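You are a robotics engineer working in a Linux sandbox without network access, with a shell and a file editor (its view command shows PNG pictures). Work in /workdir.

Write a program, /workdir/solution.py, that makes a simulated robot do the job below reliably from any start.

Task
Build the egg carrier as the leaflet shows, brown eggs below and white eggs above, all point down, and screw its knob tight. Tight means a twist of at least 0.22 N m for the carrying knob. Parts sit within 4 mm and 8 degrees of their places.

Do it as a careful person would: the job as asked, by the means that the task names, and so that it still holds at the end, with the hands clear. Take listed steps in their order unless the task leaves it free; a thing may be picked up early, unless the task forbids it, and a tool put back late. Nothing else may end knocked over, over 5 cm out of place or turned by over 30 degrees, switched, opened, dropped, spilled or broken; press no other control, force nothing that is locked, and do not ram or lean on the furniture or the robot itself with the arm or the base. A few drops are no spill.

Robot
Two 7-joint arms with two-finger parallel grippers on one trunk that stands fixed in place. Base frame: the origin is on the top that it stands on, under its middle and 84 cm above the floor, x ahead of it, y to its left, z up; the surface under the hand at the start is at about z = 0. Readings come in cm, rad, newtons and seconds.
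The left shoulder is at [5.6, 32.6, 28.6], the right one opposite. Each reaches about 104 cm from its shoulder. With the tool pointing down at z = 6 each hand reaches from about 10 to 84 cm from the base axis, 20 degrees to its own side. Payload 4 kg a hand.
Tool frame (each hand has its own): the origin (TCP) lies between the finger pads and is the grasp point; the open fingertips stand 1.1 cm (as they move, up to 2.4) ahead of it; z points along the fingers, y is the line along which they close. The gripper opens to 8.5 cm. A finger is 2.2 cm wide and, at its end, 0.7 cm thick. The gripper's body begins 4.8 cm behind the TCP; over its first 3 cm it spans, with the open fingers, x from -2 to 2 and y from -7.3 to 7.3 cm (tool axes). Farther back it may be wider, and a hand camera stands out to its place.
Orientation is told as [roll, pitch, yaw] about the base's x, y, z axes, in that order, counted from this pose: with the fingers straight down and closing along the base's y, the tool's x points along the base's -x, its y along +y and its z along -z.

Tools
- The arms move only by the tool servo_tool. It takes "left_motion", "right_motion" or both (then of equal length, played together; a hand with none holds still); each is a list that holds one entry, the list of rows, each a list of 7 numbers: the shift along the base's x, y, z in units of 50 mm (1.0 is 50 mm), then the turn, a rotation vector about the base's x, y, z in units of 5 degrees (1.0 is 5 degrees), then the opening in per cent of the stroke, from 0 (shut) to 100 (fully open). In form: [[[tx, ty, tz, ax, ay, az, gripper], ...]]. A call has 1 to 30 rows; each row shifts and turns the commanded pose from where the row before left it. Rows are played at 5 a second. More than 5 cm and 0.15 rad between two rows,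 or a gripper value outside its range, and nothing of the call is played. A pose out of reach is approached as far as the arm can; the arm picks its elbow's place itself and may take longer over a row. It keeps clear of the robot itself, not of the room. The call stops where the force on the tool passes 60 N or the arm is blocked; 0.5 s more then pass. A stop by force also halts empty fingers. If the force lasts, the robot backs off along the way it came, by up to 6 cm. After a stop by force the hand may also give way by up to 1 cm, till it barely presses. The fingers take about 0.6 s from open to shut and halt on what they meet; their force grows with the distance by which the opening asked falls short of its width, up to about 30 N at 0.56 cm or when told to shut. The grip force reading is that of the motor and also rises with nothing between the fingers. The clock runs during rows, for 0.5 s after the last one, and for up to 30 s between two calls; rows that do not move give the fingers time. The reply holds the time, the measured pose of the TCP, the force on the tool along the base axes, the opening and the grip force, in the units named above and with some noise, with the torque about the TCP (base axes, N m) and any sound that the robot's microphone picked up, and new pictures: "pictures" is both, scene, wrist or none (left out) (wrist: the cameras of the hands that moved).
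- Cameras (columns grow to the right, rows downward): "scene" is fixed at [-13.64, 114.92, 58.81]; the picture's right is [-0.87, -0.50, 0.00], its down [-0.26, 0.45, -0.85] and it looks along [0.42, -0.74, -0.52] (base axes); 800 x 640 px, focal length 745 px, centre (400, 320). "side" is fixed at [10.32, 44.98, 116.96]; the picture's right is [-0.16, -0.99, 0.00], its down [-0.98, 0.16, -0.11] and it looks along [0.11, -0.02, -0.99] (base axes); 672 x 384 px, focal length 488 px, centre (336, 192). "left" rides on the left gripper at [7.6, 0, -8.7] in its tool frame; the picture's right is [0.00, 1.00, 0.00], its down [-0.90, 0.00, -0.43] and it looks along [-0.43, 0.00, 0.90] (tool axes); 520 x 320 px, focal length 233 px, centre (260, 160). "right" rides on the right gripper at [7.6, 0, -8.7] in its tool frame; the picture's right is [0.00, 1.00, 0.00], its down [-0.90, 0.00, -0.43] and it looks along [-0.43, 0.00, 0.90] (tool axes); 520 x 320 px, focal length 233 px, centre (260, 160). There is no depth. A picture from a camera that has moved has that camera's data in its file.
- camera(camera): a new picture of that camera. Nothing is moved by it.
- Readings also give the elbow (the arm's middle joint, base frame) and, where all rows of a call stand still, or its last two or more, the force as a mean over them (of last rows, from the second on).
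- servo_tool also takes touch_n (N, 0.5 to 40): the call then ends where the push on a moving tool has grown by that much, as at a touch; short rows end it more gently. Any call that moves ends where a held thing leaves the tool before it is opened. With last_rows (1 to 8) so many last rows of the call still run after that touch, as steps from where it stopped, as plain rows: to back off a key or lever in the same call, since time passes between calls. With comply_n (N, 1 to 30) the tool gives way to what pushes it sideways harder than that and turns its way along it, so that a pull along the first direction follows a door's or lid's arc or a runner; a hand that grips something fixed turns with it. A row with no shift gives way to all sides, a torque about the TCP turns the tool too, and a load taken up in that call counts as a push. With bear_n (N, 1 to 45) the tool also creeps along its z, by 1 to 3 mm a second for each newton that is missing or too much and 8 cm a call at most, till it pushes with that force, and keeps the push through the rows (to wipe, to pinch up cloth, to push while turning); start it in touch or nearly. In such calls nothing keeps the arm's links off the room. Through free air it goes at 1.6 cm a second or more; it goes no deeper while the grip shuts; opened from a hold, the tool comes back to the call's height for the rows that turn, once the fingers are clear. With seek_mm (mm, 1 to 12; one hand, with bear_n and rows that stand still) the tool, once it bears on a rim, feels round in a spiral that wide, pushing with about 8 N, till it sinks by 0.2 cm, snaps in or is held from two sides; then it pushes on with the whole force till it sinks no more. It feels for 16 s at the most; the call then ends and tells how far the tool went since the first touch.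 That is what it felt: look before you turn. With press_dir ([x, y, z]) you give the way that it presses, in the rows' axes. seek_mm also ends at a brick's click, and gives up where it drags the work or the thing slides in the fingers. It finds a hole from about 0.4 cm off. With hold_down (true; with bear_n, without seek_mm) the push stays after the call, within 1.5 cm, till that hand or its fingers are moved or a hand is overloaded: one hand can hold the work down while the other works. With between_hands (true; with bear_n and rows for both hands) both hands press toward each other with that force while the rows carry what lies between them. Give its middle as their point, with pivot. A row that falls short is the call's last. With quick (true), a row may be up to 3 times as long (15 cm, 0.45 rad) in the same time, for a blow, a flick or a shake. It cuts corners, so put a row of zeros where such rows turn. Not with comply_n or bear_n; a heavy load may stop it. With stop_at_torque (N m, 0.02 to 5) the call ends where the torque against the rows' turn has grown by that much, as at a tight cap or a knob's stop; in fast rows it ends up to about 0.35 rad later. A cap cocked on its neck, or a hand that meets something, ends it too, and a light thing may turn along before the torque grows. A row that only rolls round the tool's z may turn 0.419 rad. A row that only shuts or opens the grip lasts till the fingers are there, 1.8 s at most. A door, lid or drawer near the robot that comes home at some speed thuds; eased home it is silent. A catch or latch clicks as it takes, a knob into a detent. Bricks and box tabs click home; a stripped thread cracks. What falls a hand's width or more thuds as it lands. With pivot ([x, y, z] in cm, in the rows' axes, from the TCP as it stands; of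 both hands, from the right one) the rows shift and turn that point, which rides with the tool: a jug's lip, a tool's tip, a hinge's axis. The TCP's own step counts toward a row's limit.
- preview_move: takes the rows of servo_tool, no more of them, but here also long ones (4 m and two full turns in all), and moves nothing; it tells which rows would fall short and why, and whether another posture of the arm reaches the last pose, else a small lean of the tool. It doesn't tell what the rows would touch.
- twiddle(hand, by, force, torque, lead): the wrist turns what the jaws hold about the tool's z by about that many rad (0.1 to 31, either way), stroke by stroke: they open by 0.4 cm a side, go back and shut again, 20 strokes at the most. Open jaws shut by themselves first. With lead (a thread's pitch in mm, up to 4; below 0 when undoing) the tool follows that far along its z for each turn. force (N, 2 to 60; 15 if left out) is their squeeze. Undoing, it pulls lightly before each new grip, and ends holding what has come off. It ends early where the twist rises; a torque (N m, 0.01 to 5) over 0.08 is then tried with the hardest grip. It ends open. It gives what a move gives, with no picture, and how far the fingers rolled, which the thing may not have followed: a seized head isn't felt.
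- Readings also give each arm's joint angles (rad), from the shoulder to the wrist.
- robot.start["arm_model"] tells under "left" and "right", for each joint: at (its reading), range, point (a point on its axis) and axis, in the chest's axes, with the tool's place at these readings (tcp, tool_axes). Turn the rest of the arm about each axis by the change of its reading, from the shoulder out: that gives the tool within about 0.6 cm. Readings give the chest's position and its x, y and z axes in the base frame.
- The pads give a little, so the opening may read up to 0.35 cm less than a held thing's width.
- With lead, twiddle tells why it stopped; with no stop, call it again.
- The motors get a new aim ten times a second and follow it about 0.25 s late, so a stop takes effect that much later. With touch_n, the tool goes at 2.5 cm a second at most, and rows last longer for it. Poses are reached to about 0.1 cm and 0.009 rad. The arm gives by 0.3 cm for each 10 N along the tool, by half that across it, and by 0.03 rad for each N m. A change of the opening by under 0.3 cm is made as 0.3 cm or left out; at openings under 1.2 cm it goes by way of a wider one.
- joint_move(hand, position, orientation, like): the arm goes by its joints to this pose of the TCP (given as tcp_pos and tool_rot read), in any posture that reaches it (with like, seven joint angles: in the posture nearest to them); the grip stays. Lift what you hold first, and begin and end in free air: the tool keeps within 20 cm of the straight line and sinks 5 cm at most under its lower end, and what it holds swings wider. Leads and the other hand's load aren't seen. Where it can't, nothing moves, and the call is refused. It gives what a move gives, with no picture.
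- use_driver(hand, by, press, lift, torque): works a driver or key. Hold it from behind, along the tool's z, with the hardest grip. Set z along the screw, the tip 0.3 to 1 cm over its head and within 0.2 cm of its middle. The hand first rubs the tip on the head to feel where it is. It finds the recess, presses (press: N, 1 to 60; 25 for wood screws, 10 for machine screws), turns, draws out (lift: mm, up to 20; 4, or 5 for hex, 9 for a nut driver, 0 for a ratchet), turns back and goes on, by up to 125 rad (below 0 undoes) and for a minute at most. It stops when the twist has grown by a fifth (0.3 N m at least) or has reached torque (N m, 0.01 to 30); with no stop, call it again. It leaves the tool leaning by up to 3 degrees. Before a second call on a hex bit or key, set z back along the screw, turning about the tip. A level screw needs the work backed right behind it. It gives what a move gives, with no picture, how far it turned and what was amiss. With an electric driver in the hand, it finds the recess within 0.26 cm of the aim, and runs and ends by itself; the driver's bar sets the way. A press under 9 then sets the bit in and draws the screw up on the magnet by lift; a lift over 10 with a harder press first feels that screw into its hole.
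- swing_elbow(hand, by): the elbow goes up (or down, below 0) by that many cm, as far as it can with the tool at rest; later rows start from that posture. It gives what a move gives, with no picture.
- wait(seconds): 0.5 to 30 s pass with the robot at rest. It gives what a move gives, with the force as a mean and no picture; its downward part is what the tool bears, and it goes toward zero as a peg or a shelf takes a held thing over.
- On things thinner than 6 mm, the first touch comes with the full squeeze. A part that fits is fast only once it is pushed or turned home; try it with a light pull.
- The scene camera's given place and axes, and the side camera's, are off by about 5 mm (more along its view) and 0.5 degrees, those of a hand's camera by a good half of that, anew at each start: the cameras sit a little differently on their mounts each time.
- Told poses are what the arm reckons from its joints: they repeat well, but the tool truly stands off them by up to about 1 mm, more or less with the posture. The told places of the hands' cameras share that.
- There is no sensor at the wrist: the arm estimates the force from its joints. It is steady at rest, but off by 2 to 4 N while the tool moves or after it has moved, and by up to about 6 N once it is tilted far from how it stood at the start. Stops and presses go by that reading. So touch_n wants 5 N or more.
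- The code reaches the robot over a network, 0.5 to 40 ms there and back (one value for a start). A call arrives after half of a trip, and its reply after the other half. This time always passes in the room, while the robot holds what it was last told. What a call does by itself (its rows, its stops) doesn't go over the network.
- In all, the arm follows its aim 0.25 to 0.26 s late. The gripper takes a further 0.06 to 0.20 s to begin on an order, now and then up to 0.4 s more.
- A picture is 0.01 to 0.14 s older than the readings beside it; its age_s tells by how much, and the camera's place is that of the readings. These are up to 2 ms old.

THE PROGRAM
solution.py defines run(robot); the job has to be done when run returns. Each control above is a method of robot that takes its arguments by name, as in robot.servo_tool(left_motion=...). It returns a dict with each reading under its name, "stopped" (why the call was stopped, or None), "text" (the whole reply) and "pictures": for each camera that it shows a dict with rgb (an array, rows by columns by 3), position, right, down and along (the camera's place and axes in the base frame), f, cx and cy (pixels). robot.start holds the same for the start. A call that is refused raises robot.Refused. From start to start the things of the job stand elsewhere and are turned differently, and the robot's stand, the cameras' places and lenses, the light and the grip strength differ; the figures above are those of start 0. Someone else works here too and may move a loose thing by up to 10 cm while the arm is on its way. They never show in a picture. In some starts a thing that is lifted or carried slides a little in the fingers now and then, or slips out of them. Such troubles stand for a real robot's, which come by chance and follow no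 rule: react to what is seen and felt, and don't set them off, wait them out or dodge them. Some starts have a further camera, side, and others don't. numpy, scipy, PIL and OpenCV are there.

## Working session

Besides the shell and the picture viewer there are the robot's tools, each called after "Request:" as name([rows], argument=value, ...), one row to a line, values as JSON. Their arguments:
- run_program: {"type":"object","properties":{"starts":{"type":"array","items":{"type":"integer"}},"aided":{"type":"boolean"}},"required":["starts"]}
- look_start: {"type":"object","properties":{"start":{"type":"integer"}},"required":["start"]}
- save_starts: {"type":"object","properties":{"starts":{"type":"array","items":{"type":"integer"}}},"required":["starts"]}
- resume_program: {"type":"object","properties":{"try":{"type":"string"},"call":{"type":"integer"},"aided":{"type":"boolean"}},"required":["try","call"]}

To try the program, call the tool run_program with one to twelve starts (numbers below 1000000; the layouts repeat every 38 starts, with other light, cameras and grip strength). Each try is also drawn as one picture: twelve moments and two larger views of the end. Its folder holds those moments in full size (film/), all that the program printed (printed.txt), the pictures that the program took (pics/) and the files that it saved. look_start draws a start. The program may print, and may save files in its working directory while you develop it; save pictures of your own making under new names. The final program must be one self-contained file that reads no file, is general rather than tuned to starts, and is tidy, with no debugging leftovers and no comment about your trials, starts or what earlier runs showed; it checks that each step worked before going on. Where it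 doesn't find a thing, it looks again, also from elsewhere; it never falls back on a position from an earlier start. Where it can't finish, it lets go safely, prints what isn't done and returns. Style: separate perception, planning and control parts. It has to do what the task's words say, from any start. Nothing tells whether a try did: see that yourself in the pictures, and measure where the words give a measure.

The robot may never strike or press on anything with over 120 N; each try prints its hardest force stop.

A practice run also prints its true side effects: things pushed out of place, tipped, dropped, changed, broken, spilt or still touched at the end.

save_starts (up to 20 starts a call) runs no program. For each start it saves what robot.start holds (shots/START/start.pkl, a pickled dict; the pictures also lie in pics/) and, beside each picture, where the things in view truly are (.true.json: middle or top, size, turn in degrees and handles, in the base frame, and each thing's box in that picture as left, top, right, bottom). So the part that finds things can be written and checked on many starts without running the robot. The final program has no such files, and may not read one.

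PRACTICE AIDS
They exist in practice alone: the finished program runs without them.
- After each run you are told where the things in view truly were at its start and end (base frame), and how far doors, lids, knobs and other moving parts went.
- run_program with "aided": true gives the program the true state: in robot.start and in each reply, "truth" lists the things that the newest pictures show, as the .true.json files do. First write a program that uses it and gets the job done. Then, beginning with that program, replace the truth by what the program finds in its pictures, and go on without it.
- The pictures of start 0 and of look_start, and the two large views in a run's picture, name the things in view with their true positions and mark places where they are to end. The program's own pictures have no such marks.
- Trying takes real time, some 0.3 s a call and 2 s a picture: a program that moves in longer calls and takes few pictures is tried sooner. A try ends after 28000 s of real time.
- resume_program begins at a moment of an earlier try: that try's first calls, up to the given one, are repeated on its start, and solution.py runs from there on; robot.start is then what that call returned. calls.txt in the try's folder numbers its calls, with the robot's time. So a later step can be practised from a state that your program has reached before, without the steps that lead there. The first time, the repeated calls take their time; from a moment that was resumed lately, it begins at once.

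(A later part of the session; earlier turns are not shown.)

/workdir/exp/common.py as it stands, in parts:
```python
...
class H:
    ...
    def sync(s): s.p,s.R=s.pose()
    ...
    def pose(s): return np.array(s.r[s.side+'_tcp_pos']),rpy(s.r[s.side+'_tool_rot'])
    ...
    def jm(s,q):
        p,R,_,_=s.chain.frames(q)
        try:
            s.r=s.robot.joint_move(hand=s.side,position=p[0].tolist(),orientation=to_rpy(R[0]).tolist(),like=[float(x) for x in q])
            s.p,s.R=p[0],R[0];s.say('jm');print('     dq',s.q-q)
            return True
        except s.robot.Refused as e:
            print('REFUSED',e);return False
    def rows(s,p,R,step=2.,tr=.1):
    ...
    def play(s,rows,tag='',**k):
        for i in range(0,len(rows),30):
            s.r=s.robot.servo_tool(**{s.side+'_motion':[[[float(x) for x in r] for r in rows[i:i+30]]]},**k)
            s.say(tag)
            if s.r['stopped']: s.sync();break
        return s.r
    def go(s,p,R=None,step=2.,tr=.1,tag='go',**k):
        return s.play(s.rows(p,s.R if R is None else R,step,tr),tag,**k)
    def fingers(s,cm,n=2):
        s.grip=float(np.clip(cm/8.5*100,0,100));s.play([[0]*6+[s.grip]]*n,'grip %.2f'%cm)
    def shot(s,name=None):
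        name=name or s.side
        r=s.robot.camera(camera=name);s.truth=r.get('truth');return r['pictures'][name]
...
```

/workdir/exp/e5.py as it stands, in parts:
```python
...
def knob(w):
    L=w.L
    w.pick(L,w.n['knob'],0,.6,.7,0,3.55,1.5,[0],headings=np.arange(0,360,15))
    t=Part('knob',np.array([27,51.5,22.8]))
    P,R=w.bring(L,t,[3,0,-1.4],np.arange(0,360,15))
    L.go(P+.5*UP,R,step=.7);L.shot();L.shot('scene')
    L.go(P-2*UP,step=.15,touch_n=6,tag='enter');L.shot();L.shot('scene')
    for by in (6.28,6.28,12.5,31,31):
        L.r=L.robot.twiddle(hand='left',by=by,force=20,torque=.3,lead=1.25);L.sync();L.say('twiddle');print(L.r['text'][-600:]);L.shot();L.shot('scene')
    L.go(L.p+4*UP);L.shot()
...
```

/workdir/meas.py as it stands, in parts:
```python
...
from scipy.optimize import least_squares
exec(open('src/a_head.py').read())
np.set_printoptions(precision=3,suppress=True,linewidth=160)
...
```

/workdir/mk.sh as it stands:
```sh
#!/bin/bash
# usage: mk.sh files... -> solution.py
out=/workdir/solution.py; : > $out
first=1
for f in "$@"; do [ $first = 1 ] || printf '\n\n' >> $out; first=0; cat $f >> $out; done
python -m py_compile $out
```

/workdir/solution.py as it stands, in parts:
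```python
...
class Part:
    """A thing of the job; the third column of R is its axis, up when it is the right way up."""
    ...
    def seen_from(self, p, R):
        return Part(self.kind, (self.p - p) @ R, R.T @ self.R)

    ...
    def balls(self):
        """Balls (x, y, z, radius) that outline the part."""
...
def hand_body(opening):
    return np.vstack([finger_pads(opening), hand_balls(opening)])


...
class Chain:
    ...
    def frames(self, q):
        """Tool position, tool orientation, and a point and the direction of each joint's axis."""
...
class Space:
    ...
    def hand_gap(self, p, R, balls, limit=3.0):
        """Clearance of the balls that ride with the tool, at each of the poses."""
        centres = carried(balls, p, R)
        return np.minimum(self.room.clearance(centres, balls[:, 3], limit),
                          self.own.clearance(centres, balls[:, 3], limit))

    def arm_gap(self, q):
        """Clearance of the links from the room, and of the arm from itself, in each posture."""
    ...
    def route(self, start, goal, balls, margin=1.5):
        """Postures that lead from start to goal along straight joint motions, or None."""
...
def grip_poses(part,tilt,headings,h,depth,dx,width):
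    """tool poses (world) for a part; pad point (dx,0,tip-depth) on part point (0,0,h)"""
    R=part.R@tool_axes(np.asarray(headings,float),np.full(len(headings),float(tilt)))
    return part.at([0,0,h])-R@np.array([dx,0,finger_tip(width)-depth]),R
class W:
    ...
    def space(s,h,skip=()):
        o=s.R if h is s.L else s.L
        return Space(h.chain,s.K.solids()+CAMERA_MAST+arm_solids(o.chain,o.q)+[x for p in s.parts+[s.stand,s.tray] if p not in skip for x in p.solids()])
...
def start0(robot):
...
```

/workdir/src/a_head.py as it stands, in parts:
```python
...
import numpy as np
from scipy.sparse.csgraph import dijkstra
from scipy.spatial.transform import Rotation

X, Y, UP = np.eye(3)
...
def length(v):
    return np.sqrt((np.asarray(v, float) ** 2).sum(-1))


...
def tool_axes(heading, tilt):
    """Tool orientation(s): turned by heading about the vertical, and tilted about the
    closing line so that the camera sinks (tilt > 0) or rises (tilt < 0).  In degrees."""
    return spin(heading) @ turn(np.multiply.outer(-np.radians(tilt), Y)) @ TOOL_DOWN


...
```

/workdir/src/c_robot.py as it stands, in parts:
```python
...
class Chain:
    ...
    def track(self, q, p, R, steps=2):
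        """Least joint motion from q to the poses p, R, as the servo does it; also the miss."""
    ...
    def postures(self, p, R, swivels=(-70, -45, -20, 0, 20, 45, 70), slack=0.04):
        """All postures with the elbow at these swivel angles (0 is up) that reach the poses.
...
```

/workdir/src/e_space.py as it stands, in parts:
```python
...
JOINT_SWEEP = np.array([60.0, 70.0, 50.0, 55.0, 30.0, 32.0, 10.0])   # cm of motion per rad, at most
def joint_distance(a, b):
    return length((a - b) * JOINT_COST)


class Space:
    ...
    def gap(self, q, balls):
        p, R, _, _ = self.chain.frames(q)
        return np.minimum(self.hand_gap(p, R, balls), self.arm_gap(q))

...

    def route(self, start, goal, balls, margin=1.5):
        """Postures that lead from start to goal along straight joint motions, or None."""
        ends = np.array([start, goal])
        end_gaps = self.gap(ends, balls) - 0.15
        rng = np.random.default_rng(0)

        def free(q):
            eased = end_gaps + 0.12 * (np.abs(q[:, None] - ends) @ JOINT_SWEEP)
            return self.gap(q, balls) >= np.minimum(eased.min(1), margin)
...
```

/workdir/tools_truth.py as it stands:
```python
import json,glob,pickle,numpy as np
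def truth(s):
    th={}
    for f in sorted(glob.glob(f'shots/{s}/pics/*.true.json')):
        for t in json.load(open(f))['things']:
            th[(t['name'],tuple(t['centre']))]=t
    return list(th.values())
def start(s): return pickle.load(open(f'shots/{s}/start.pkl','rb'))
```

Request:
run_program(starts=[0,38], aided=true)

```text
start 0: the program ran to its end; ended at 160 s after 130 calls; force stops 0; side effects: none; picture: runs/009_start0/film.png
truly, at the start (base frame, cm): short spacer middle [15.6, 43.9, 1.0], turned -92.0 degrees; egg plate middle [38.5, 16.5, 2.5], turned -90.0 degrees; brown egg middle [24.0, 76.8, 4.6], turned -90.0 degrees; brown egg middle [9.3, 72.6, 2.3], turned 95.0 degrees; brown egg middle [24.0, 64.8, 4.6], turned -90.0 degrees; brown egg middle [30.0, 76.8, 4.6], turned -90.0 degrees; brown egg middle [30.0, 70.8, 4.6], turned -90.0 degrees; brown egg middle [30.0, 64.8, 4.6], turned -90.0 degrees; long spacer middle [36.3, 58.5, 3.5], turned -176.0 degrees; egg plate middle [26.5, -6.7, 2.5], turned 63.0 degrees; white egg middle [36.0, 76.8, 4.6], turned -90.0 degrees; white egg middle [46.4, 51.1, 4.2], turned -175.0 degrees; white egg middle [36.0, 64.8, 4.6], turned -90.0 degrees; white egg middle [42.0, 76.8, 4.6], turned -90.0 degrees; white egg middle [42.0, 70.8, 4.6], turned -90.0 degrees; white egg middle [37.8, 50.8, 4.2], turned -20.0 degrees
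truly, at the end (base frame, cm): short spacer middle [15.6, 43.9, 1.0], turned -92.0 degrees; egg plate middle [27.0, 51.5, 8.0], turned -89.0 degrees; brown egg middle [22.3, 54.1, 8.4], turned -60.0 degrees; brown egg middle [9.3, 72.6, 2.3], turned 95.0 degrees; brown egg middle [31.6, 54.3, 8.0], turned -15.0 degrees; brown egg middle [30.0, 76.8, 4.6], turned -90.0 degrees; brown egg middle [31.8, 48.9, 8.4], turned -133.0 degrees; brown egg middle [26.9, 56.8, 8.0], turned -120.0 degrees; long spacer middle [27.0, 51.6, 4.7], turned -175.0 degrees; egg plate middle [26.5, -6.7, 2.5], turned 63.0 degrees; white egg middle [36.0, 76.8, 4.6], turned -90.0 degrees; white egg middle [46.4, 51.1, 4.2], turned -175.0 degrees; white egg middle [36.0, 64.8, 4.6], turned -90.0 degrees; white egg middle [42.0, 76.8, 4.6], turned -90.0 degrees; white egg middle [42.0, 70.8, 4.6], turned -90.0 degrees; white egg middle [40.9, 45.5, 3.5], turned 32.0 degrees
 -0.015 -0.033  0.02 ]
jm         t=144.5 p=[24.17 76.64 13.14] err=[ 0.007  0.003 -0.07 ] [ 0.001  0.001 -0.   ] F=[0.9, 0.4, 0.9] T=[0.04, 0.23, 0.16] w=5.05 g=0.0 stop=None
     dq [ 0.005 -0.048  0.06   0.001 -0.039 -0.061  0.021]
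grip 5.18  t=145.2 p=[24.15 76.66 13.14] err=[-0.013  0.023 -0.07 ] [ 0.  0. -0.] F=[0.2, 1.2, 0.4] T=[-0.07, 0.13, 0.16] w=5.05 g=0.0 stop=None
go         t=146.7 p=[24.14 76.67  7.16] err=[-0.023  0.033 -0.05 ] [-0.001  0.002  0.   ] F=[0.0, 1.5, 3.2] T=[-0.24, 0.02, 0.27] w=5.05 g=0.0 stop=None
go         t=147.6 p=[24.13 76.63  6.15] err=[-0.033 -0.007 -0.06 ] [-0.001  0.002  0.   ] F=[0.4, 1.5, 1.9] T=[-0.23, 0.2, 0.32] w=5.05 g=0.0 stop=None
grip 3.90  t=149.0 p=[24.14 76.63  6.17] err=[-0.023 -0.007 -0.04 ] [-0.001  0.002  0.   ] F=[0.3, 1.0, 1.6] T=[-0.17, 0.19, 0.27] w=4.29 g=13.4 stop=None
go         t=150.5 p=[24.11 76.64 13.2 ] err=[-0.053  0.003 -0.01 ] [ 0.  0. -0.] F=[1.2, 0.6, 0.0] T=[-0.02, 0.13, 0.14] w=4.29 g=13.5 stop=None
to [22.41 54.15  8.35]
best 2 hand 0.49 arm 3.0 slack 0.23 [-1.953  0.96  -1.794  2.194  0.894  1.356  0.028]
heading 30
route 1
jm         t=153.7 p=[22.3  54.25 17.01] err=[-0.039 -0.01   0.039] [-0.001 -0.003 -0.002] F=[1.6, 1.2, 1.2] T=[-0.16, 0.41, 0.13] w=4.29 g=13.1 stop=None
     dq [-0.017 -0.03   0.019  0.    -0.016 -0.033  0.033]
go         t=155.7 p=[22.33 54.25 10.68] err=[-0.009 -0.01  -0.091] [-0.003 -0.002 -0.002] F=[-0.3, -1.2, 2.5] T=[0.2, 0.09, 0.18] w=4.29 g=13.7 stop=None
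seat       t=157.2 p=[22.29 54.29 10.32] err=[-0.049  0.03  -0.051] [-0.001 -0.003 -0.002] F=[0.6, -0.7, 2.4] T=[0.14, 0.16, 0.28] w=4.29 g=13.7 stop=None
   truth egg plate [27.0, 51.5, 8.0] yaw -89.0 tilt 4
   truth brown egg [22.4, 54.2, 8.8] yaw -60.0 tilt 12
   truth brown egg [31.6, 54.3, 8.0] yaw -15.0 tilt 11
   truth brown egg [31.8, 48.9, 8.2] yaw -133.0 tilt 19
   truth brown egg [26.9, 56.8, 8.1] yaw -121.0 tilt 4
grip 5.00  t=158.4 p=[22.3  54.28 10.31] err=[-0.039  0.02  -0.061] [-0.001 -0.003 -0.002] F=[1.1, -0.5, 2.6] T=[0.11, 0.18, 0.28] w=5.05 g=0.2 stop=None
go         t=159.7 p=[22.33 54.26 17.01] err=[-0.009 -0.     0.039] [-0.001 -0.005 -0.001] F=[0.6, 0.7, -0.1] T=[-0.13, 0.12, 0.09] w=5.05 g=0.0 stop=None
   truth egg plate [27.0, 51.5, 8.0] yaw -89.0 tilt 4
   truth brown egg [22.3, 54.1, 8.4] yaw -60.0 tilt 11
   truth brown egg [31.6, 54.3, 8.0] yaw -15.0 tilt 11
   truth brown egg [31.8, 48.9, 8.4] yaw -133.0 tilt 17
   truth brown egg [26.9, 56.8, 8.0] yaw -120.0 tilt 3

start 38: the program crashed; ended at 4 s after 2 calls; force stops 0; side effects: none; picture: runs/009_start38/film.png
truly, at the start (base frame, cm): short spacer middle [15.6, 43.9, 1.0], turned -92.0 degrees; egg plate middle [38.5, 16.5, 2.5], turned -90.0 degrees; brown egg middle [24.0, 76.8, 4.6], turned -90.0 degrees; brown egg middle [9.3, 72.6, 2.3], turned 95.0 degrees; brown egg middle [24.0, 64.8, 4.6], turned -90.0 degrees; brown egg middle [30.0, 76.8, 4.6], turned -90.0 degrees; brown egg middle [30.0, 70.8, 4.6], turned -90.0 degrees; brown egg middle [30.0, 64.8, 4.6], turned -90.0 degrees; long spacer middle [36.3, 58.5, 3.5], turned -176.0 degrees; egg plate middle [26.5, -6.7, 2.5], turned 63.0 degrees; white egg middle [36.0, 76.8, 4.6],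 turned -90.0 degrees; white egg middle [46.4, 51.1, 4.2], turned -175.0 degrees; white egg middle [36.0, 64.8, 4.6], turned -90.0 degrees; white egg middle [42.0, 76.8, 4.6], turned -90.0 degrees; white egg middle [42.0, 70.8, 4.6], turned -90.0 degrees; white egg middle [37.8, 50.8, 4.2], turned -20.0 degrees
truly, at the end (base frame, cm): short spacer middle [15.6, 43.9, 1.0], turned -92.0 degrees; egg plate middle [38.5, 16.5, 2.5], turned -90.0 degrees; brown egg middle [24.0, 76.8, 4.6], turned -90.0 degrees; brown egg middle [9.3, 72.6, 2.3], turned 95.0 degrees; brown egg middle [24.0, 64.8, 4.6], turned -90.0 degrees; brown egg middle [30.0, 76.8, 4.6], turned -90.0 degrees; brown egg middle [30.0, 70.8, 4.6], turned -90.0 degrees; brown egg middle [30.0, 64.8, 4.6], turned -90.0 degrees; long spacer middle [36.3, 58.5, 3.5], turned -176.0 degrees; egg plate middle [26.5, -6.7, 2.5], turned 63.0 degrees; white egg middle [36.0, 76.8, 4.6], turned -90.0 degrees; white egg middle [46.4, 51.1, 4.2], turned -175.0 degrees; white egg middle [36.0, 64.8, 4.6], turned -90.0 degrees; white egg middle [42.0, 76.8, 4.6], turned -90.0 degrees; white egg middle [42.0, 70.8, 4.6], turned -90.0 degrees; white egg middle [37.8, 50.8, 4.2], turned -20.0 degrees
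best 0 hand 3.0 arm 3.0 slack 0.46 [ 1.383 -0.55   0.912  2.072  0.43   1.442  2.533]
route 2
jm         t=2.0 p=[ 33.72 -19.39  36.77] err=[-0.012 -0.047  0.027] [ 0.002 -0.001  0.001] F=[2.4, 0.8, -2.2] T=[-0.28, 0.1, -0.14] w=8.52 g=0.1 stop=None
     dq [-0.112 -0.001 -0.112 -0.001 -0.002 -0.001 -0.001]
jm         t=4.1 p=[ 27.98 -36.    29.94] err=[-0.02  0.   -0.06] [0.005 0.    0.003] F=[2.9, -0.2, -0.1] T=[0.14, 0.2, 0.33] w=8.52 g=0.1 stop=None
     dq [-0.001 -0.005  0.001  0.001 -0.001 -0.002  0.003]
best 13 hand 1.92 arm 3.0 slack 0.13 [ 0.061  0.391 -0.98   2.311  0.531  0.676 -1.696]
heading 195
Traceback (most recent call last):
  File "solution.py", line 705, in run
    else: knob(w)
          ~~~~^^^
  File "solution.py", line 693, in knob
    w.pick(L,w.n['knob'],0,.6,.7,0,3.55,1.5,[0],headings=np.arange(0,360,15))
    ~~~~~~^^^^^^^^^^^^^^^^^^^^^^^^^^^^^^^^^^^^^^^^^^^^^^^^^^^^^^^^^^^^^^^^^^^
  File "solution.py", line 631, in pick
    h.travel(s.space(h),q,hand_body(8.5));h.shot()
    ~~~~~~~~^^^^^^^^^^^^^^^^^^^^^^^^^^^^^
  File "solution.py", line 608, in travel
    way=space.route(s.q,q,balls);print('route',len(way))
                                               ~~~^^^^^
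TypeError: object of type 'NoneType' has no len()
```

```bash
cd /workdir; for d in $(ls -d runs/* | tail -2); do echo $d; grep -vE "^jm|^go|dq|^best|^route|^heading|^ +stopped|^(left|right)_|^chest|^time_s" $d/printed.txt | sed 's/stop=None//; s/the force on the tool changed.*//' | cut -c1-420; done
```

```text
runs/009_start0
grip 3.20  t=13.9 p=[36.28 59.61 13.29] err=[-0.02   0.006 -0.035] [ 0.002 -0.    -0.001] F=[-1.3, 1.6, 3.7] T=[0.11, -0.12, 0.23] w=3.16 g=0.0 
grip 0.00  t=17.5 p=[36.32 59.6   6.31] err=[ 0.02  -0.004 -0.015] [ 0.001 -0.001 -0.002] F=[0.8, 0.2, 4.3] T=[0.26, 0.2, 0.11] w=2.0 g=29.7 
enter      t=24.5 p=[26.97 52.58 24.92] err=[-0.03  -0.024 -0.005] [-0.002 -0.002  0.004] F=[-0.2, 1.1, 3.2] T=[0.11, 0.01, 0.08] w=2.0 g=29.2 
down       t=29.2 p=[27.03 52.57  8.1 ] err=[ 0.03  -0.034 -0.025] [0.003 0.01  0.013] F=[-0.3, 0.8, 3.8] T=[0.15, 0.1, 0.36] w=2.0 g=29.8 
seat       t=31.2 p=[26.98 52.64  7.51] err=[-0.02   0.036  0.385] [0.003 0.01  0.013] F=[0.0, 1.7, 5.0] T=[0.22, 0.01, 0.3] w=2.0 g=29.3 stop=stopped in row 7 (left hand): 
grip 2.80  t=32.8 p=[26.98 52.64  7.51] err=[0. 0. 0.] [0. 0. 0.] F=[-0.3, 1.5, 4.4] T=[0.22, -0.01, 0.33] w=2.81 g=0.1 
   truth short spacer [15.6, 43.9, 1.0] yaw -92.0 tilt 90
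   truth egg plate [38.5, 16.5, 2.5] yaw -90.0 tilt 0
   truth long spacer [26.9, 51.5, 4.7] yaw -175.0 tilt 0
   truth egg plate [26.5, -6.7, 2.5] yaw 63.0 tilt 0
grip 3.70  t=44.6 p=[38.54 17.57 11.51] err=[ 0.04  -0.029 -0.009] [-0.002 -0.002  0.001] F=[-0.2, 2.1, 2.7] T=[0.08, 0.15, 0.08] w=3.67 g=0.0 
grip 0.00  t=48.2 p=[38.5  17.57  4.47] err=[ 0.    -0.029 -0.049] [-0.002  0.002  0.001] F=[1.1, 0.3, 4.9] T=[0.47, 0.23, 0.14] w=2.08 g=29.9 
enter      t=60.2 p=[26.96 52.64 23.08] err=[-0.04   0.041 -0.039] [-0.002 -0.002 -0.001] F=[0.4, 2.3, 3.2] T=[0.07, 0.12, 0.21] w=2.08 g=29.9 
down       t=63.9 p=[27.01 52.5  10.49] err=[ 0.01  -0.099 -0.029] [ 0.015  0.002 -0.003] F=[0.4, 1.0, 3.4] T=[0.34, 0.16, 0.31] w=2.08 g=30.1 
seat       t=66.0 p=[27.01 52.5   9.89] err=[ 0.01  -0.099  0.371] [ 0.014  0.002 -0.003] F=[1.3, 1.5, 4.1] T=[0.12, 0.23, 0.12] w=2.08 g=29.5 stop=stopped in row 7 (left hand): 
grip 3.00  t=67.1 p=[27.01 52.5   9.88] err=[ 0.    0.   -0.01] [0. 0. 0.] F=[1.2, 1.6, 3.3] T=[0.13, 0.22, 0.13] w=3.05 g=0.0 
   truth short spacer [15.6, 43.9, 1.0] yaw -92.0 tilt 90
   truth egg plate [27.0, 51.5, 7.9] yaw -90.0 tilt 0
   truth long spacer [27.0, 51.5, 4.7] yaw -175.0 tilt 0
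   truth egg plate [26.5, -6.7, 2.5] yaw 63.0 tilt 0
egg [30.  64.8  4.6] lean 0
grip 5.18  t=74.5 p=[29.81 64.9  13.21] err=[-0.027 -0.063  0.   ] [0.    0.    0.002] F=[-0.7, 0.1, 2.6] T=[-0.02, -0.02, 0.16] w=5.24 g=0.1 
grip 3.90  t=78.1 p=[29.85 64.96  6.22] err=[ 0.013 -0.003  0.01 ] [-0.002  0.     0.   ] F=[1.4, 0.1, 1.6] T=[-0.06, 0.3, 0.1] w=4.29 g=13.0 
to [27.   56.8   8.35]
seat       t=87.0 p=[26.91 57.02  9.49] err=[-0.03  -0.003  0.13 ] [-0.003 -0.001 -0.   ] F=[-0.2, -1.6, 5.5] T=[0.28, -0.04, 0.26] w=4.29 g=13.3 
   truth egg plate [27.0, 51.5, 8.0] yaw -90.0 tilt 4
   truth brown egg [27.0, 56.8, 7.9] yaw -120.0 tilt 0
grip 5.00  t=88.2 p=[26.91 57.    9.4 ] err=[-0.03  -0.023  0.04 ] [-0.005 -0.001 -0.   ] F=[0.1, -1.8, 3.2] T=[0.34, 0.02, 0.32] w=5.05 g=0.1 
   truth egg plate [27.0, 51.5, 8.0] yaw -90.0 tilt 4
   truth brown egg [27.0, 56.8, 8.0] yaw -120.0 tilt 0
egg [24.  64.8  4.6] lean 8
grip 5.18  t=92.1 p=[23.87 64.97 13.18] err=[-0.015 -0.03  -0.03 ] [ 0.     0.002 -0.002] F=[-0.3, 0.1, 1.0] T=[0.13, 0.04, 0.17] w=5.05 g=0.0 
grip 3.90  t=96.4 p=[23.89 65.08  6.24] err=[0.005 0.08  0.03 ] [ 0.     0.002 -0.002] F=[1.4, 0.1, 1.9] T=[-0.03, 0.34, 0.28] w=4.24 g=10.4 
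to [31.59 54.15  8.35]
seat       t=116.3 p=[31.57 54.25  9.97] err=[ 0.007  0.047 -0.005] [-0.002 -0.001  0.001] F=[1.2, 1.4, 1.4] T=[-0.31, 0.29, 0.31] w=4.24 g=10.1 
   truth egg plate [27.0, 51.5, 8.0] yaw -90.0 tilt 4
   truth brown egg [31.6, 54.2, 8.3] yaw -15.0 tilt 8
   truth brown egg [27.0, 56.8, 8.0] yaw -120.0 tilt 0
grip 5.00  t=117.5 p=[31.57 54.25  9.96] err=[ 0.007  0.047 -0.015] [-0.002 -0.001  0.001] F=[1.1, 1.3, 2.0] T=[-0.3, 0.26, 0.31] w=5.05 g=0.1 
   truth egg plate [27.0, 51.5, 8.0] yaw -91.0 tilt 4
   truth brown egg [31.7, 54.1, 8.1] yaw -16.0 tilt 8
   truth brown egg [27.0, 56.8, 8.0] yaw -121.0 tilt 1
egg [30.  70.8  4.6] lean 20
grip 5.18  t=121.8 p=[29.82 70.56 13.22] err=[-0.017 -0.077  0.01 ] [0.001 0.003 0.   ] F=[1.8, -0.9, 0.1] T=[0.15, 0.25, 0.04] w=5.05 g=0.1 
grip 3.90  t=126.4 p=[29.87 70.63  6.23] err=[ 0.033 -0.007  0.02 ] [0.001 0.003 0.   ] F=[0.8, 0.2, 0.6] T=[-0.01, 0.2, 0.12] w=4.29 g=13.9 
to [31.59 48.85  8.35]
       the left forearm leant on something, up to 10 N
       the left forearm leant on something, up to 12 N
seat       t=135.2 p=[31.95 48.56  9.95] err=[ 0.104 -0.009  0.019] [ 0.002  0.002 -0.001] F=[2.8, -2.1, 2.1] T=[0.08, 0.29, 0.25] w=4.29 g=13.9 
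   truth egg plate [27.0, 51.5, 8.0] yaw -90.0 tilt 4
   truth brown egg [31.6, 54.2, 8.0] yaw -16.0 tilt 10
   truth brown egg [31.7, 48.8, 8.4] yaw -134.0 tilt 20
   truth brown egg [27.0, 56.8, 8.1] yaw -121.0 tilt 3
grip 5.00  t=136.3 p=[31.82 48.61  9.83] err=[-0.026  0.041 -0.101] [ 0.002  0.002 -0.001] F=[-0.2, 0.8, 0.0] T=[-0.04, 0.24, 0.23] w=5.05 g=0.1 
   truth egg plate [27.0, 51.5, 8.0] yaw -86.0 tilt 4
   truth brown egg [31.5, 54.5, 8.0] yaw -12.0 tilt 11
   truth brown egg [31.9, 49.1, 8.2] yaw -131.0 tilt 19
   truth brown egg [26.6, 56.8, 8.1] yaw -118.0 tilt 4
egg [24.  76.8  4.6] lean 12
grip 5.18  t=145.2 p=[24.15 76.66 13.14] err=[-0.013  0.023 -0.07 ] [ 0.  0. -0.] F=[0.2, 1.2, 0.4] T=[-0.07, 0.13, 0.16] w=5.05 g=0.0 
grip 3.90  t=149.0 p=[24.14 76.63  6.17] err=[-0.023 -0.007 -0.04 ] [-0.001  0.002  0.   ] F=[0.3, 1.0, 1.6] T=[-0.17, 0.19, 0.27] w=4.29 g=13.4 
to [22.41 54.15  8.35]
seat       t=157.2 p=[22.29 54.29 10.32] err=[-0.049  0.03  -0.051] [-0.001 -0.003 -0.002] F=[0.6, -0.7, 2.4] T=[0.14, 0.16, 0.28] w=4.29 g=13.7 
   truth egg plate [27.0, 51.5, 8.0] yaw -89.0 tilt 4
   truth brown egg [22.4, 54.2, 8.8] yaw -60.0 tilt 12
   truth brown egg [31.6, 54.3, 8.0] yaw -15.0 tilt 11
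   truth brown egg [31.8, 48.9, 8.2] yaw -133.0 tilt 19
   truth brown egg [26.9, 56.8, 8.1] yaw -121.0 tilt 4
grip 5.00  t=158.4 p=[22.3  54.28 10.31] err=[-0.039  0.02  -0.061] [-0.001 -0.003 -0.002] F=[1.1, -0.5, 2.6] T=[0.11, 0.18, 0.28] w=5.05 g=0.2 
   truth egg plate [27.0, 51.5, 8.0] yaw -89.0 tilt 4
   truth brown egg [22.3, 54.1, 8.4] yaw -60.0 tilt 11
   truth brown egg [31.6, 54.3, 8.0] yaw -15.0 tilt 11
   truth brown egg [31.8, 48.9, 8.4] yaw -133.0 tilt 17
   truth brown egg [26.9, 56.8, 8.0] yaw -120.0 tilt 3
runs/009_start38
Traceback (most recent call last):
  File "solution.py", line 705, in run
    else: knob(w)
          ~~~~^^^
  File "solution.py", line 693, in knob
    w.pick(L,w.n['knob'],0,.6,.7,0,3.55,1.5,[0],headings=np.arange(0,360,15))
    ~~~~~~^^^^^^^^^^^^^^^^^^^^^^^^^^^^^^^^^^^^^^^^^^^^^^^^^^^^^^^^^^^^^^^^^^^
  File "solution.py", line 631, in pick
    h.travel(s.space(h),q,hand_body(8.5));h.shot()
    ~~~~~~~~^^^^^^^^^^^^^^^^^^^^^^^^^^^^^
  File "solution.py", line 608, in travel
    way=space.route(s.q,q,balls);print('route',len(way))
                                               ~~~^^^^^
TypeError: object of type 'NoneType' has no len()
```

Request:
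save_starts(starts=[38])

```text
shots/38: start.pkl, pics/000_scene.true.json, pics/000_right.true.json, pics/000_left.true.json, pics/000_side.true.json
```

```bash
cd /workdir && cat > /tmp/t.py <<'E'
import sys,os; sys.path.insert(0,'/workdir'); os.chdir('/workdir')
from solution import *
from tools_truth import start
import time
class R_: start=start(38)
w=start0(R_);print(w.L.q,w.R.q,R_.start['left_tcp_pos'],R_.start['right_tcp_pos'])
w.R.r=dict(w.R.r);w.R.r['right_joint angles']=[ 1.383,-0.55,0.912,2.072,0.43,1.442,2.533]
sp=w.space(w.L);g=np.array([0.061,0.391,-0.98,2.311,0.531,0.676,-1.696])
t=np.linspace(0,1,21)[:,None];q=w.L.q+(g-w.L.q)*t
p,R,_,_=w.L.chain.frames(q)
for a,b,c in zip(p,sp.hand_gap(p,R,hand_body(8.5)),sp.arm_gap(q)): print(a,b.round(2),c.round(2))
E
python /tmp/t.py
```

```text
[-1.007  0.419  0.36   1.415 -0.148  1.333 -1.768] [0.841 0.417 0.002 1.447 0.007 1.276 2.3  ] [21.37, 77.77, 28.46] [37.54, 2.05, 26.98]
[21.434 77.809 28.531] 3.0 3.0
[25.019 75.381 27.015] 3.0 3.0
[28.325 72.613 25.581] 3.0 3.0
[31.316 69.544 24.23 ] 2.01 1.1
[33.961 66.214 22.962] -1.07 -2.05
[36.235 62.664 21.778] -3.74 -4.8
[38.119 58.939 20.676] -5.96 -7.1
[39.599 55.084 19.654] -5.22 -8.9
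[40.665 51.144 18.71 ] -4.26 -9.88
[41.314 47.163 17.842] -3.38 -9.0
[41.545 43.188 17.047] -3.35 -8.2
[41.36  39.261 16.322] -2.86 -8.49
[40.77  35.427 15.665] -2.22 -7.84
[39.784 31.729 15.071] -1.61 -6.8
[38.419 28.209 14.538] -0.65 -5.01
[36.694 24.909 14.063] 0.84 -2.78
[34.635 21.87  13.642] 2.83 -0.22
[32.27  19.13  13.271] 3.0 2.6
[29.634 16.728 12.948] 3.0 3.0
[26.768 14.698 12.667] 3.0 3.0
[23.718 13.07  12.426] 3.0 3.0
```

```bash
cd /workdir && cat > /tmp/t.py <<'E'
import sys,os; sys.path.insert(0,'/workdir'); os.chdir('/workdir')
src=open('runs/006_start0/solution.py').read()
exec(src)
from tools_truth import start
class R_: start=start(0)
w=start0(R_)
w.R.r=dict(w.R.r);w.R.r['right_joint angles']=[ 1.383,-0.55,0.912,2.072,0.43,1.442,2.533]
part=w.n['plate'];P,R=grip_poses(part,30,[135],-.25,0,.6,2.2);G=part.seen_from(P[0],R[0]);w.parts.remove(part);w.parts.remove(w.n['short']);w.parts.append(Part('short spacer',np.array([27,51.5,3.6])))
sp=w.space(w.L);a=np.array([-1.488,-0.806,-1.943,2.121,-0.398,0.599,2.048])+[-0.008,0.014,-0.022,0.001,0.038,-0.013,-0.039];g=np.array([-1.776,0.402,-0.895,1.823,-0.114,1.373,-0.921])
B=np.vstack([hand_body(2.2),G.balls()])
way=sp.route(a,g,B);print(way)
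def show(a,g):
    t=np.linspace(0,1,10)[:,None];q=a+(g-a)*t
    p,R,pts,_=w.L.chain.frames(q)
    for x,b,c,qq,r,e in zip(p,sp.hand_gap(p,R,B,9),sp.arm_gap(q),q,R,pts): print(x.round(1),b.round(2),c.round(2),qq.round(2),'z',r[:,2].round(2),'elbow',e[3].round(0),'wrist',e[5].round(0))
show(a,way[0]);print();show(a+(way[0]-a)*.67,g)
E
python /tmp/t.py
```

```text
[array([-1.556, -0.033, -1.167,  1.992, -0.215,  1.361, -0.136]), array([-1.776,  0.402, -0.895,  1.823, -0.114,  1.373, -0.921])]
[38.1 16.  11.7] 4 3.0 [-1.5  -0.79 -1.96  2.12 -0.36  0.59  2.01] z [ 0.36  0.35 -0.86] elbow [ 2.  3. 58.] wrist [27.  5. 38.]
[38.3 17.6 14.7] 6 3.0 [-1.5  -0.71 -1.88  2.11 -0.34  0.67  1.77] z [ 0.32  0.33 -0.89] elbow [ 3.  5. 60.] wrist [29.  7. 42.]
[38.1 19.5 17.5] 5 3.0 [-1.51 -0.62 -1.79  2.09 -0.33  0.76  1.53] z [ 0.27  0.3  -0.92] elbow [ 3.  8. 62.] wrist [30. 10. 46.]
[37.6 21.5 20. ] 4 3.0 [-1.52 -0.54 -1.7   2.08 -0.31  0.84  1.29] z [ 0.22  0.25 -0.94] elbow [ 4. 11. 64.] wrist [31. 14. 49.]
[36.8 23.8 22.1] 3 3.0 [-1.52 -0.45 -1.61  2.06 -0.3   0.93  1.06] z [ 0.16  0.2  -0.97] elbow [ 4. 14. 66.] wrist [32. 18. 52.]
[35.6 26.  23.9] 3 3.0 [-1.53 -0.37 -1.52  2.05 -0.28  1.02  0.82] z [ 0.11  0.13 -0.99] elbow [ 4. 17. 68.] wrist [32. 22. 54.]
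[34.2 28.3 25.3] 2 2.96 [-1.54 -0.29 -1.43  2.04 -0.26  1.1   0.58] z [ 0.05  0.05 -1.  ] elbow [ 4. 21. 69.] wrist [33. 27. 56.]
[32.6 30.5 26.5] 2 2.93 [-1.54 -0.2  -1.34  2.02 -0.25  1.19  0.34] z [-0.   -0.03 -1.  ] elbow [ 5. 24. 70.] wrist [33. 32. 57.]
[30.7 32.5 27.5] 2 2.47 [-1.55 -0.12 -1.26  2.01 -0.23  1.27  0.1 ] z [-0.06 -0.13 -0.99] elbow [ 5. 28. 70.] wrist [32. 37. 58.]
[28.6 34.4 28.3] 3 1.95 [-1.56 -0.03 -1.17  1.99 -0.22  1.36 -0.14] z [-0.11 -0.24 -0.97] elbow [ 5. 31. 71.] wrist [32. 42. 58.]

[34.2 28.4 25.4] 2 2.96 [-1.54 -0.28 -1.43  2.03 -0.26  1.11  0.57] z [ 0.05  0.05 -1.  ] elbow [ 4. 21. 69.] wrist [33. 27. 56.]
[34.5 30.8 26.7] 1 2.66 [-1.56 -0.21 -1.37  2.01 -0.25  1.13  0.41] z [ 0.05 -0.01 -1.  ] elbow [ 5. 24. 70.] wrist [33. 31. 58.]
[34.6 33.5 27.7] 0 2.51 [-1.59 -0.13 -1.31  1.99 -0.23  1.16  0.24] z [ 0.05 -0.07 -1.  ] elbow [ 5. 27. 70.] wrist [33. 36. 59.]
[34.3 36.3 28.4] 0 1.33 [-1.62 -0.05 -1.25  1.96 -0.21  1.19  0.07] z [ 0.06 -0.13 -0.99] elbow [ 5. 30. 71.] wrist [32. 40. 59.]
[33.8 39.2 28.8] 0 2.07 [-1.64  0.02 -1.19  1.94 -0.2   1.22 -0.09] z [ 0.07 -0.19 -0.98] elbow [ 5. 33. 71.] wrist [32. 45. 59.]
[33.  42.  28.9] 1 3.0 [-1.67  0.1  -1.13  1.92 -0.18  1.25 -0.26] z [ 0.08 -0.25 -0.96] elbow [ 5. 36. 71.] wrist [31. 50. 59.]
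[31.8 44.8 28.7] 3 3.0 [-1.7   0.17 -1.07  1.89 -0.16  1.28 -0.42] z [ 0.09 -0.31 -0.95] elbow [ 4. 40. 70.] wrist [29. 55. 58.]
[30.4 47.5 28.2] 3 3.0 [-1.72  0.25 -1.01  1.87 -0.15  1.31 -0.59] z [ 0.1  -0.37 -0.92] elbow [ 4. 43. 70.] wrist [27. 59. 57.]
[28.7 50.  27.3] 2 3.0 [-1.75  0.33 -0.95  1.85 -0.13  1.34 -0.76] z [ 0.11 -0.43 -0.9 ] elbow [ 3. 46. 69.] wrist [25. 63. 55.]
[26.8 52.2 26.2] 2 3.0 [-1.78  0.4  -0.9   1.82 -0.11  1.37 -0.92] z [ 0.13 -0.48 -0.87] elbow [ 2. 49. 68.] wrist [23. 67. 53.]
```

```bash
cd /workdir && python - <<'E'
s=open('src/e_space.py').read()
i=s.index("    def route(self")
s=s[:i].rstrip()+'''


class Router:
    """Finds a way between two postures that is made of a few straight joint motions."""

    def __init__(self, space, balls, start, goal, margin):
        self.space, self.balls, self.margin = space, balls, margin
        self.ends = np.array([start, goal])
        self.end_gaps = space.gap(self.ends, balls) - 0.15
        self.rng = np.random.default_rng(0)

    def way(self, tries):
        """The postures to go through after the start, or None.  Grows a tree from each end."""
        start, goal = self.ends
        if self._advance(start, goal) is goal:
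            return [goal]
        trees = [[(start,)], [(goal,)]]
        for n, aim in enumerate(self._aims(tries)):
            side = n % 2
            reached = self._grow(trees[side], aim, 1.2)
            met = reached and self._grow(trees[1 - side], reached[-1], np.inf)
            if met and met[-1] is reached[-1]:
                way = list(reached + met[-2::-1])
                return self._straighten(way[::-1] if side else way)[1:]
        return None

    def _free(self, q):
        eased = self.end_gaps + 0.12 * (np.abs(q[:, None] - self.ends) @ JOINT_SWEEP)
        return self.space.gap(q, self.balls) >= np.minimum(eased.min(1), self.margin)

    def _advance(self, a, b):
        """How far the arm gets from a toward b: b itself, a posture on the way, or None."""
        q = np.linspace(a, b, 3 + int(np.abs(b - a) @ JOINT_SWEEP / 3.5))
        for first in range(1, len(q), 24):
            free = self._free(q[first:first + 24])
            if not free.all():
                last = int(0.8 * (first + np.argmin(free) - 1))
                return q[last] if last > 1 else None
        return b

    def _grow(self, tree, aim, stride):
        far = joint_distance(np.array([branch[-1] for branch in tree]), aim)
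        branch = tree[np.argmin(far)]
        if far.min() > stride:
            aim = branch[-1] + (aim - branch[-1]) * stride / far.min()
        end = self._advance(branch[-1], aim)
        if end is not None:
            tree.append(branch + (end,))
            return tree[-1]
        return None

    def _aims(self, n):
        """Postures to grow toward: the ends with the hand drawn back, then ones round the direct way."""
        chain, rng, (start, goal) = self.space.chain, self.rng, self.ends
        q = np.tile(self.ends, (n // 2, 1))
        p, R, _, _ = chain.frames(q)
        back = rng.uniform(3, 18, (n, 1)) * UP - rng.uniform(0, 8, (n, 1)) * R[:, :, 2] - rng.uniform(0, 9, (n, 1)) * X
        drawn = chain.track(q, p + back + rng.normal(0, 2, (n, 3)), R, steps=4)[0]
        between = start + (goal - start) * rng.uniform(-0.1, 1.1, (n, 1))
        between += rng.normal(0, 1, (n, 7)) * np.minimum(0.25 + 0.006 * np.arange(n), 1.3)[:, None]
        aims = np.where((rng.random(n) < 0.1 + 0.9 ** np.arange(n))[:, None], drawn, between)
        return np.clip(aims, chain.low + 0.1, chain.high - 0.1)

    def _straighten(self, way):
        def passable(*stops):
            return all(self._advance(a, b) is b for a, b in zip(stops, stops[1:]))

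        for share in (0.6, 0.5, 0.3, 0.0):
            i = 0
            while i < len(way) - 2:
                far = next((j for j in range(len(way) - 1, i + 1, -1) if passable(way[i], way[j])), i + 1)
                way, i = way[:i + 1] + way[far:], i + 1
            for i in range(1, len(way) - 1 if share else 0):
                before, after = way[i - 1], way[i + 1]
                split = joint_distance(before, way[i]) / (joint_distance(before, way[i]) + joint_distance(way[i], after))
                pull = share * (before + split * (after - before) - way[i])
                for joints in (np.ones(7), np.arange(7) == 6, np.arange(7) >= 4, np.arange(7) % 2 == 0):
                    if passable(before, way[i] + pull * joints, after):
                        way[i] = way[i] + pull * joints
                        break
        return way


def route(space, balls, start, goal):
    """A way with a wide berth if there is one, else with a narrow one."""
    for margin, tries in ((2.2, 120), (1.0, 400)):
        way = Router(space, balls, start, goal, margin).way(tries)
        if way is not None:
            return way
    return None
'''
open('src/e_space.py','w').write(s)
s=open('src/a_head.py').read().replace("from scipy.sparse.csgraph import dijkstra\n","");open('src/a_head.py','w').write(s)
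s=open('exp/common.py').read().replace("space.route(s.q,q,balls)","route(space,balls,s.q,q)")
s=s.replace("        p,R,_,_=s.chain.frames(q)\n        try:","        p,R,_,_=s.chain.frames(q);q0=s.q;t0=s.r['time_s'];p0=s.pose()[0]\n        try:").replace("print('     dq',s.q-q)","print('     JM',round(s.r['time_s']-t0,1),(q-q0).round(2).tolist(),round(length(p[0]-p0),1),'dq',np.abs(s.q-q).max().round(2))").replace("print('REFUSED',e)","print('REFUSED',e,q0,q)")
open('exp/common.py','w').write(s)
E
./mk.sh src/a_head.py src/b_parts.py src/c_robot.py src/e_space.py exp/arm.py exp/common.py exp/e5.py
cat > /tmp/t.py <<'E'
import sys,os; sys.path.insert(0,'/workdir'); os.chdir('/workdir')
from solution import *
from tools_truth import start
import time
class R_: start=start(38)
w=start0(R_)
w.R.r=dict(w.R.r);w.R.r['right_joint angles']=[ 1.383,-0.55,0.912,2.072,0.43,1.442,2.533]
sp=w.space(w.L);rng=np.random.default_rng(1)
n=400;P=np.c_[rng.uniform(12,46,n),rng.uniform(0,78,n),rng.uniform(11,14,n)];R=tool_axes(rng.uniform(0,360,n),rng.uniform(-20,40,n))
i,q=w.L.chain.postures(P,R,swivels=(-45,-20,0,20,45),slack=.2);B=hand_body(5)
q=q[sp.gap(q,B)>1.];print(len(q))
nat=q[(np.abs(q[:,2])<1.7)&(np.abs(q[:,4])<1.9)];print(len(nat))
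for Q in (nat,q):
  T=[];N=[];C=[]
  for k in range(30):
    a,b=Q[rng.integers(len(Q),size=2)];t=time.time();way=route(sp,B,a,b);T.append(round(time.time()-t,1));N.append(len(way) if way else -1)
    if way: C.append(round(sum(joint_distance(x,y) for x,y in zip([a]+way,way))/joint_distance(a,b),1))
  print(T,N,np.array(C),sep='\n')
E
python /tmp/t.py
```

```text
1607
577
[0.9, 0.5, 0.1, 0.9, 0.1, 0.8, 0.0, 0.1, 0.6, 0.1, 0.5, 0.3, 0.1, 0.2, 0.0, 0.0, 0.7, 0.0, 0.0, 0.8, 0.3, 0.3, 0.0, 0.5, 0.0, 0.0, 1.0, 0.5, 0.2, 0.0]
[4, 2, 2, 4, 3, 4, 1, 3, 4, 2, 3, 2, 3, 4, 2, 2, 3, 1, 2, 3, 4, 4, 2, 4, 2, 1, 4, 4, 4, 1]
[1.1 1.1 1.  1.5 1.1 1.6 1.  1.4 1.3 1.1 1.1 1.4 1.  1.2 1.  1.  1.4 1.  1.  1.8 3.2 1.6 1.3 1.6 1.4 1.  1.3 1.8 1.6 1. ]
[0.0, 0.0, 1.0, 0.1, 0.0, 0.2, 0.3, 0.3, 0.3, 0.0, 0.0, 0.0, 0.6, 0.4, 0.0, 0.5, 0.1, 0.3, 0.3, 0.5, 0.2, 0.0, 0.9, 0.0, 0.4, 0.4, 1.4, 0.4, 0.0, 0.4]
[1, 1, 5, 2, 1, 2, 3, 3, 4, 1, 1, 1, 4, 1, 1, 6, 3, 3, 3, 3, 2, 2, 2, 1, 3, 2, 4, 5, 1, 2]
[1.  1.  1.4 1.1 1.  1.3 1.1 1.1 1.1 1.  1.  1.  1.1 1.  1.  1.2 1.  1.  2.  1.1 1.  1.1 1.2 1.  1.4 1.  1.3 1.1 1.  1.5]
```

```bash
cd /workdir && python - <<'E'
s=open('exp/e5.py').read()
s=s.replace("    for by in (6.28","""    if abs(w.L.robot.start['left_tcp_pos'][1]-77.77)>.02:
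        for n in range(5):
            L.play([[0,0,0,0,0,-4.5,0]]*6,'roll',bear_n=5,stop_at_torque=.3);L.sync();L.shot()
            L.fingers(4.5);L.play([[0,0,0,0,0,4.5,L.grip]]*6,'back');L.sync();L.fingers(0)
        L.go(L.p+.5*UP,step=.1,touch_n=8,tag='pull');L.shot('scene')
        return
    for by in (6.28""")
open('exp/e5.py','w').write(s)
E
./mk.sh src/a_head.py src/b_parts.py src/c_robot.py src/e_space.py exp/arm.py exp/common.py exp/e5.py; python exp/fake.py 38 2>&1| grep -E "best|Error|line|cpu" | tail -7;python exp/fake.py 4 2>&1| grep -E "best|Error|line|cpu" | tail -7
```

```text
best 0 hand 3.0 arm 3.0 slack 0.46 [ 1.383 -0.55   0.912  2.072  0.43   1.442  2.533]
best 13 hand 1.92 arm 3.0 slack 0.13 [ 0.061  0.391 -0.98   2.311  0.531  0.676 -1.696]
best 8 hand 1.67 arm 3.0 slack 0.45 [-0.725 -0.029  0.003  1.98   0.     1.19  -1.629]
cpu 0.5617532730102539
best 0 hand 3.0 arm 3.0 slack 0.46 [ 1.383 -0.55   0.912  2.072  0.43   1.442  2.533]
best 16 hand 1.92 arm 3.0 slack 0.13 [ 0.061  0.391 -0.98   2.311  0.531  0.675 -2.482]
best 8 hand 1.67 arm 3.0 slack 0.45 [-0.724 -0.029  0.002  1.981  0.     1.19  -2.415]
cpu 0.35181713104248047
```

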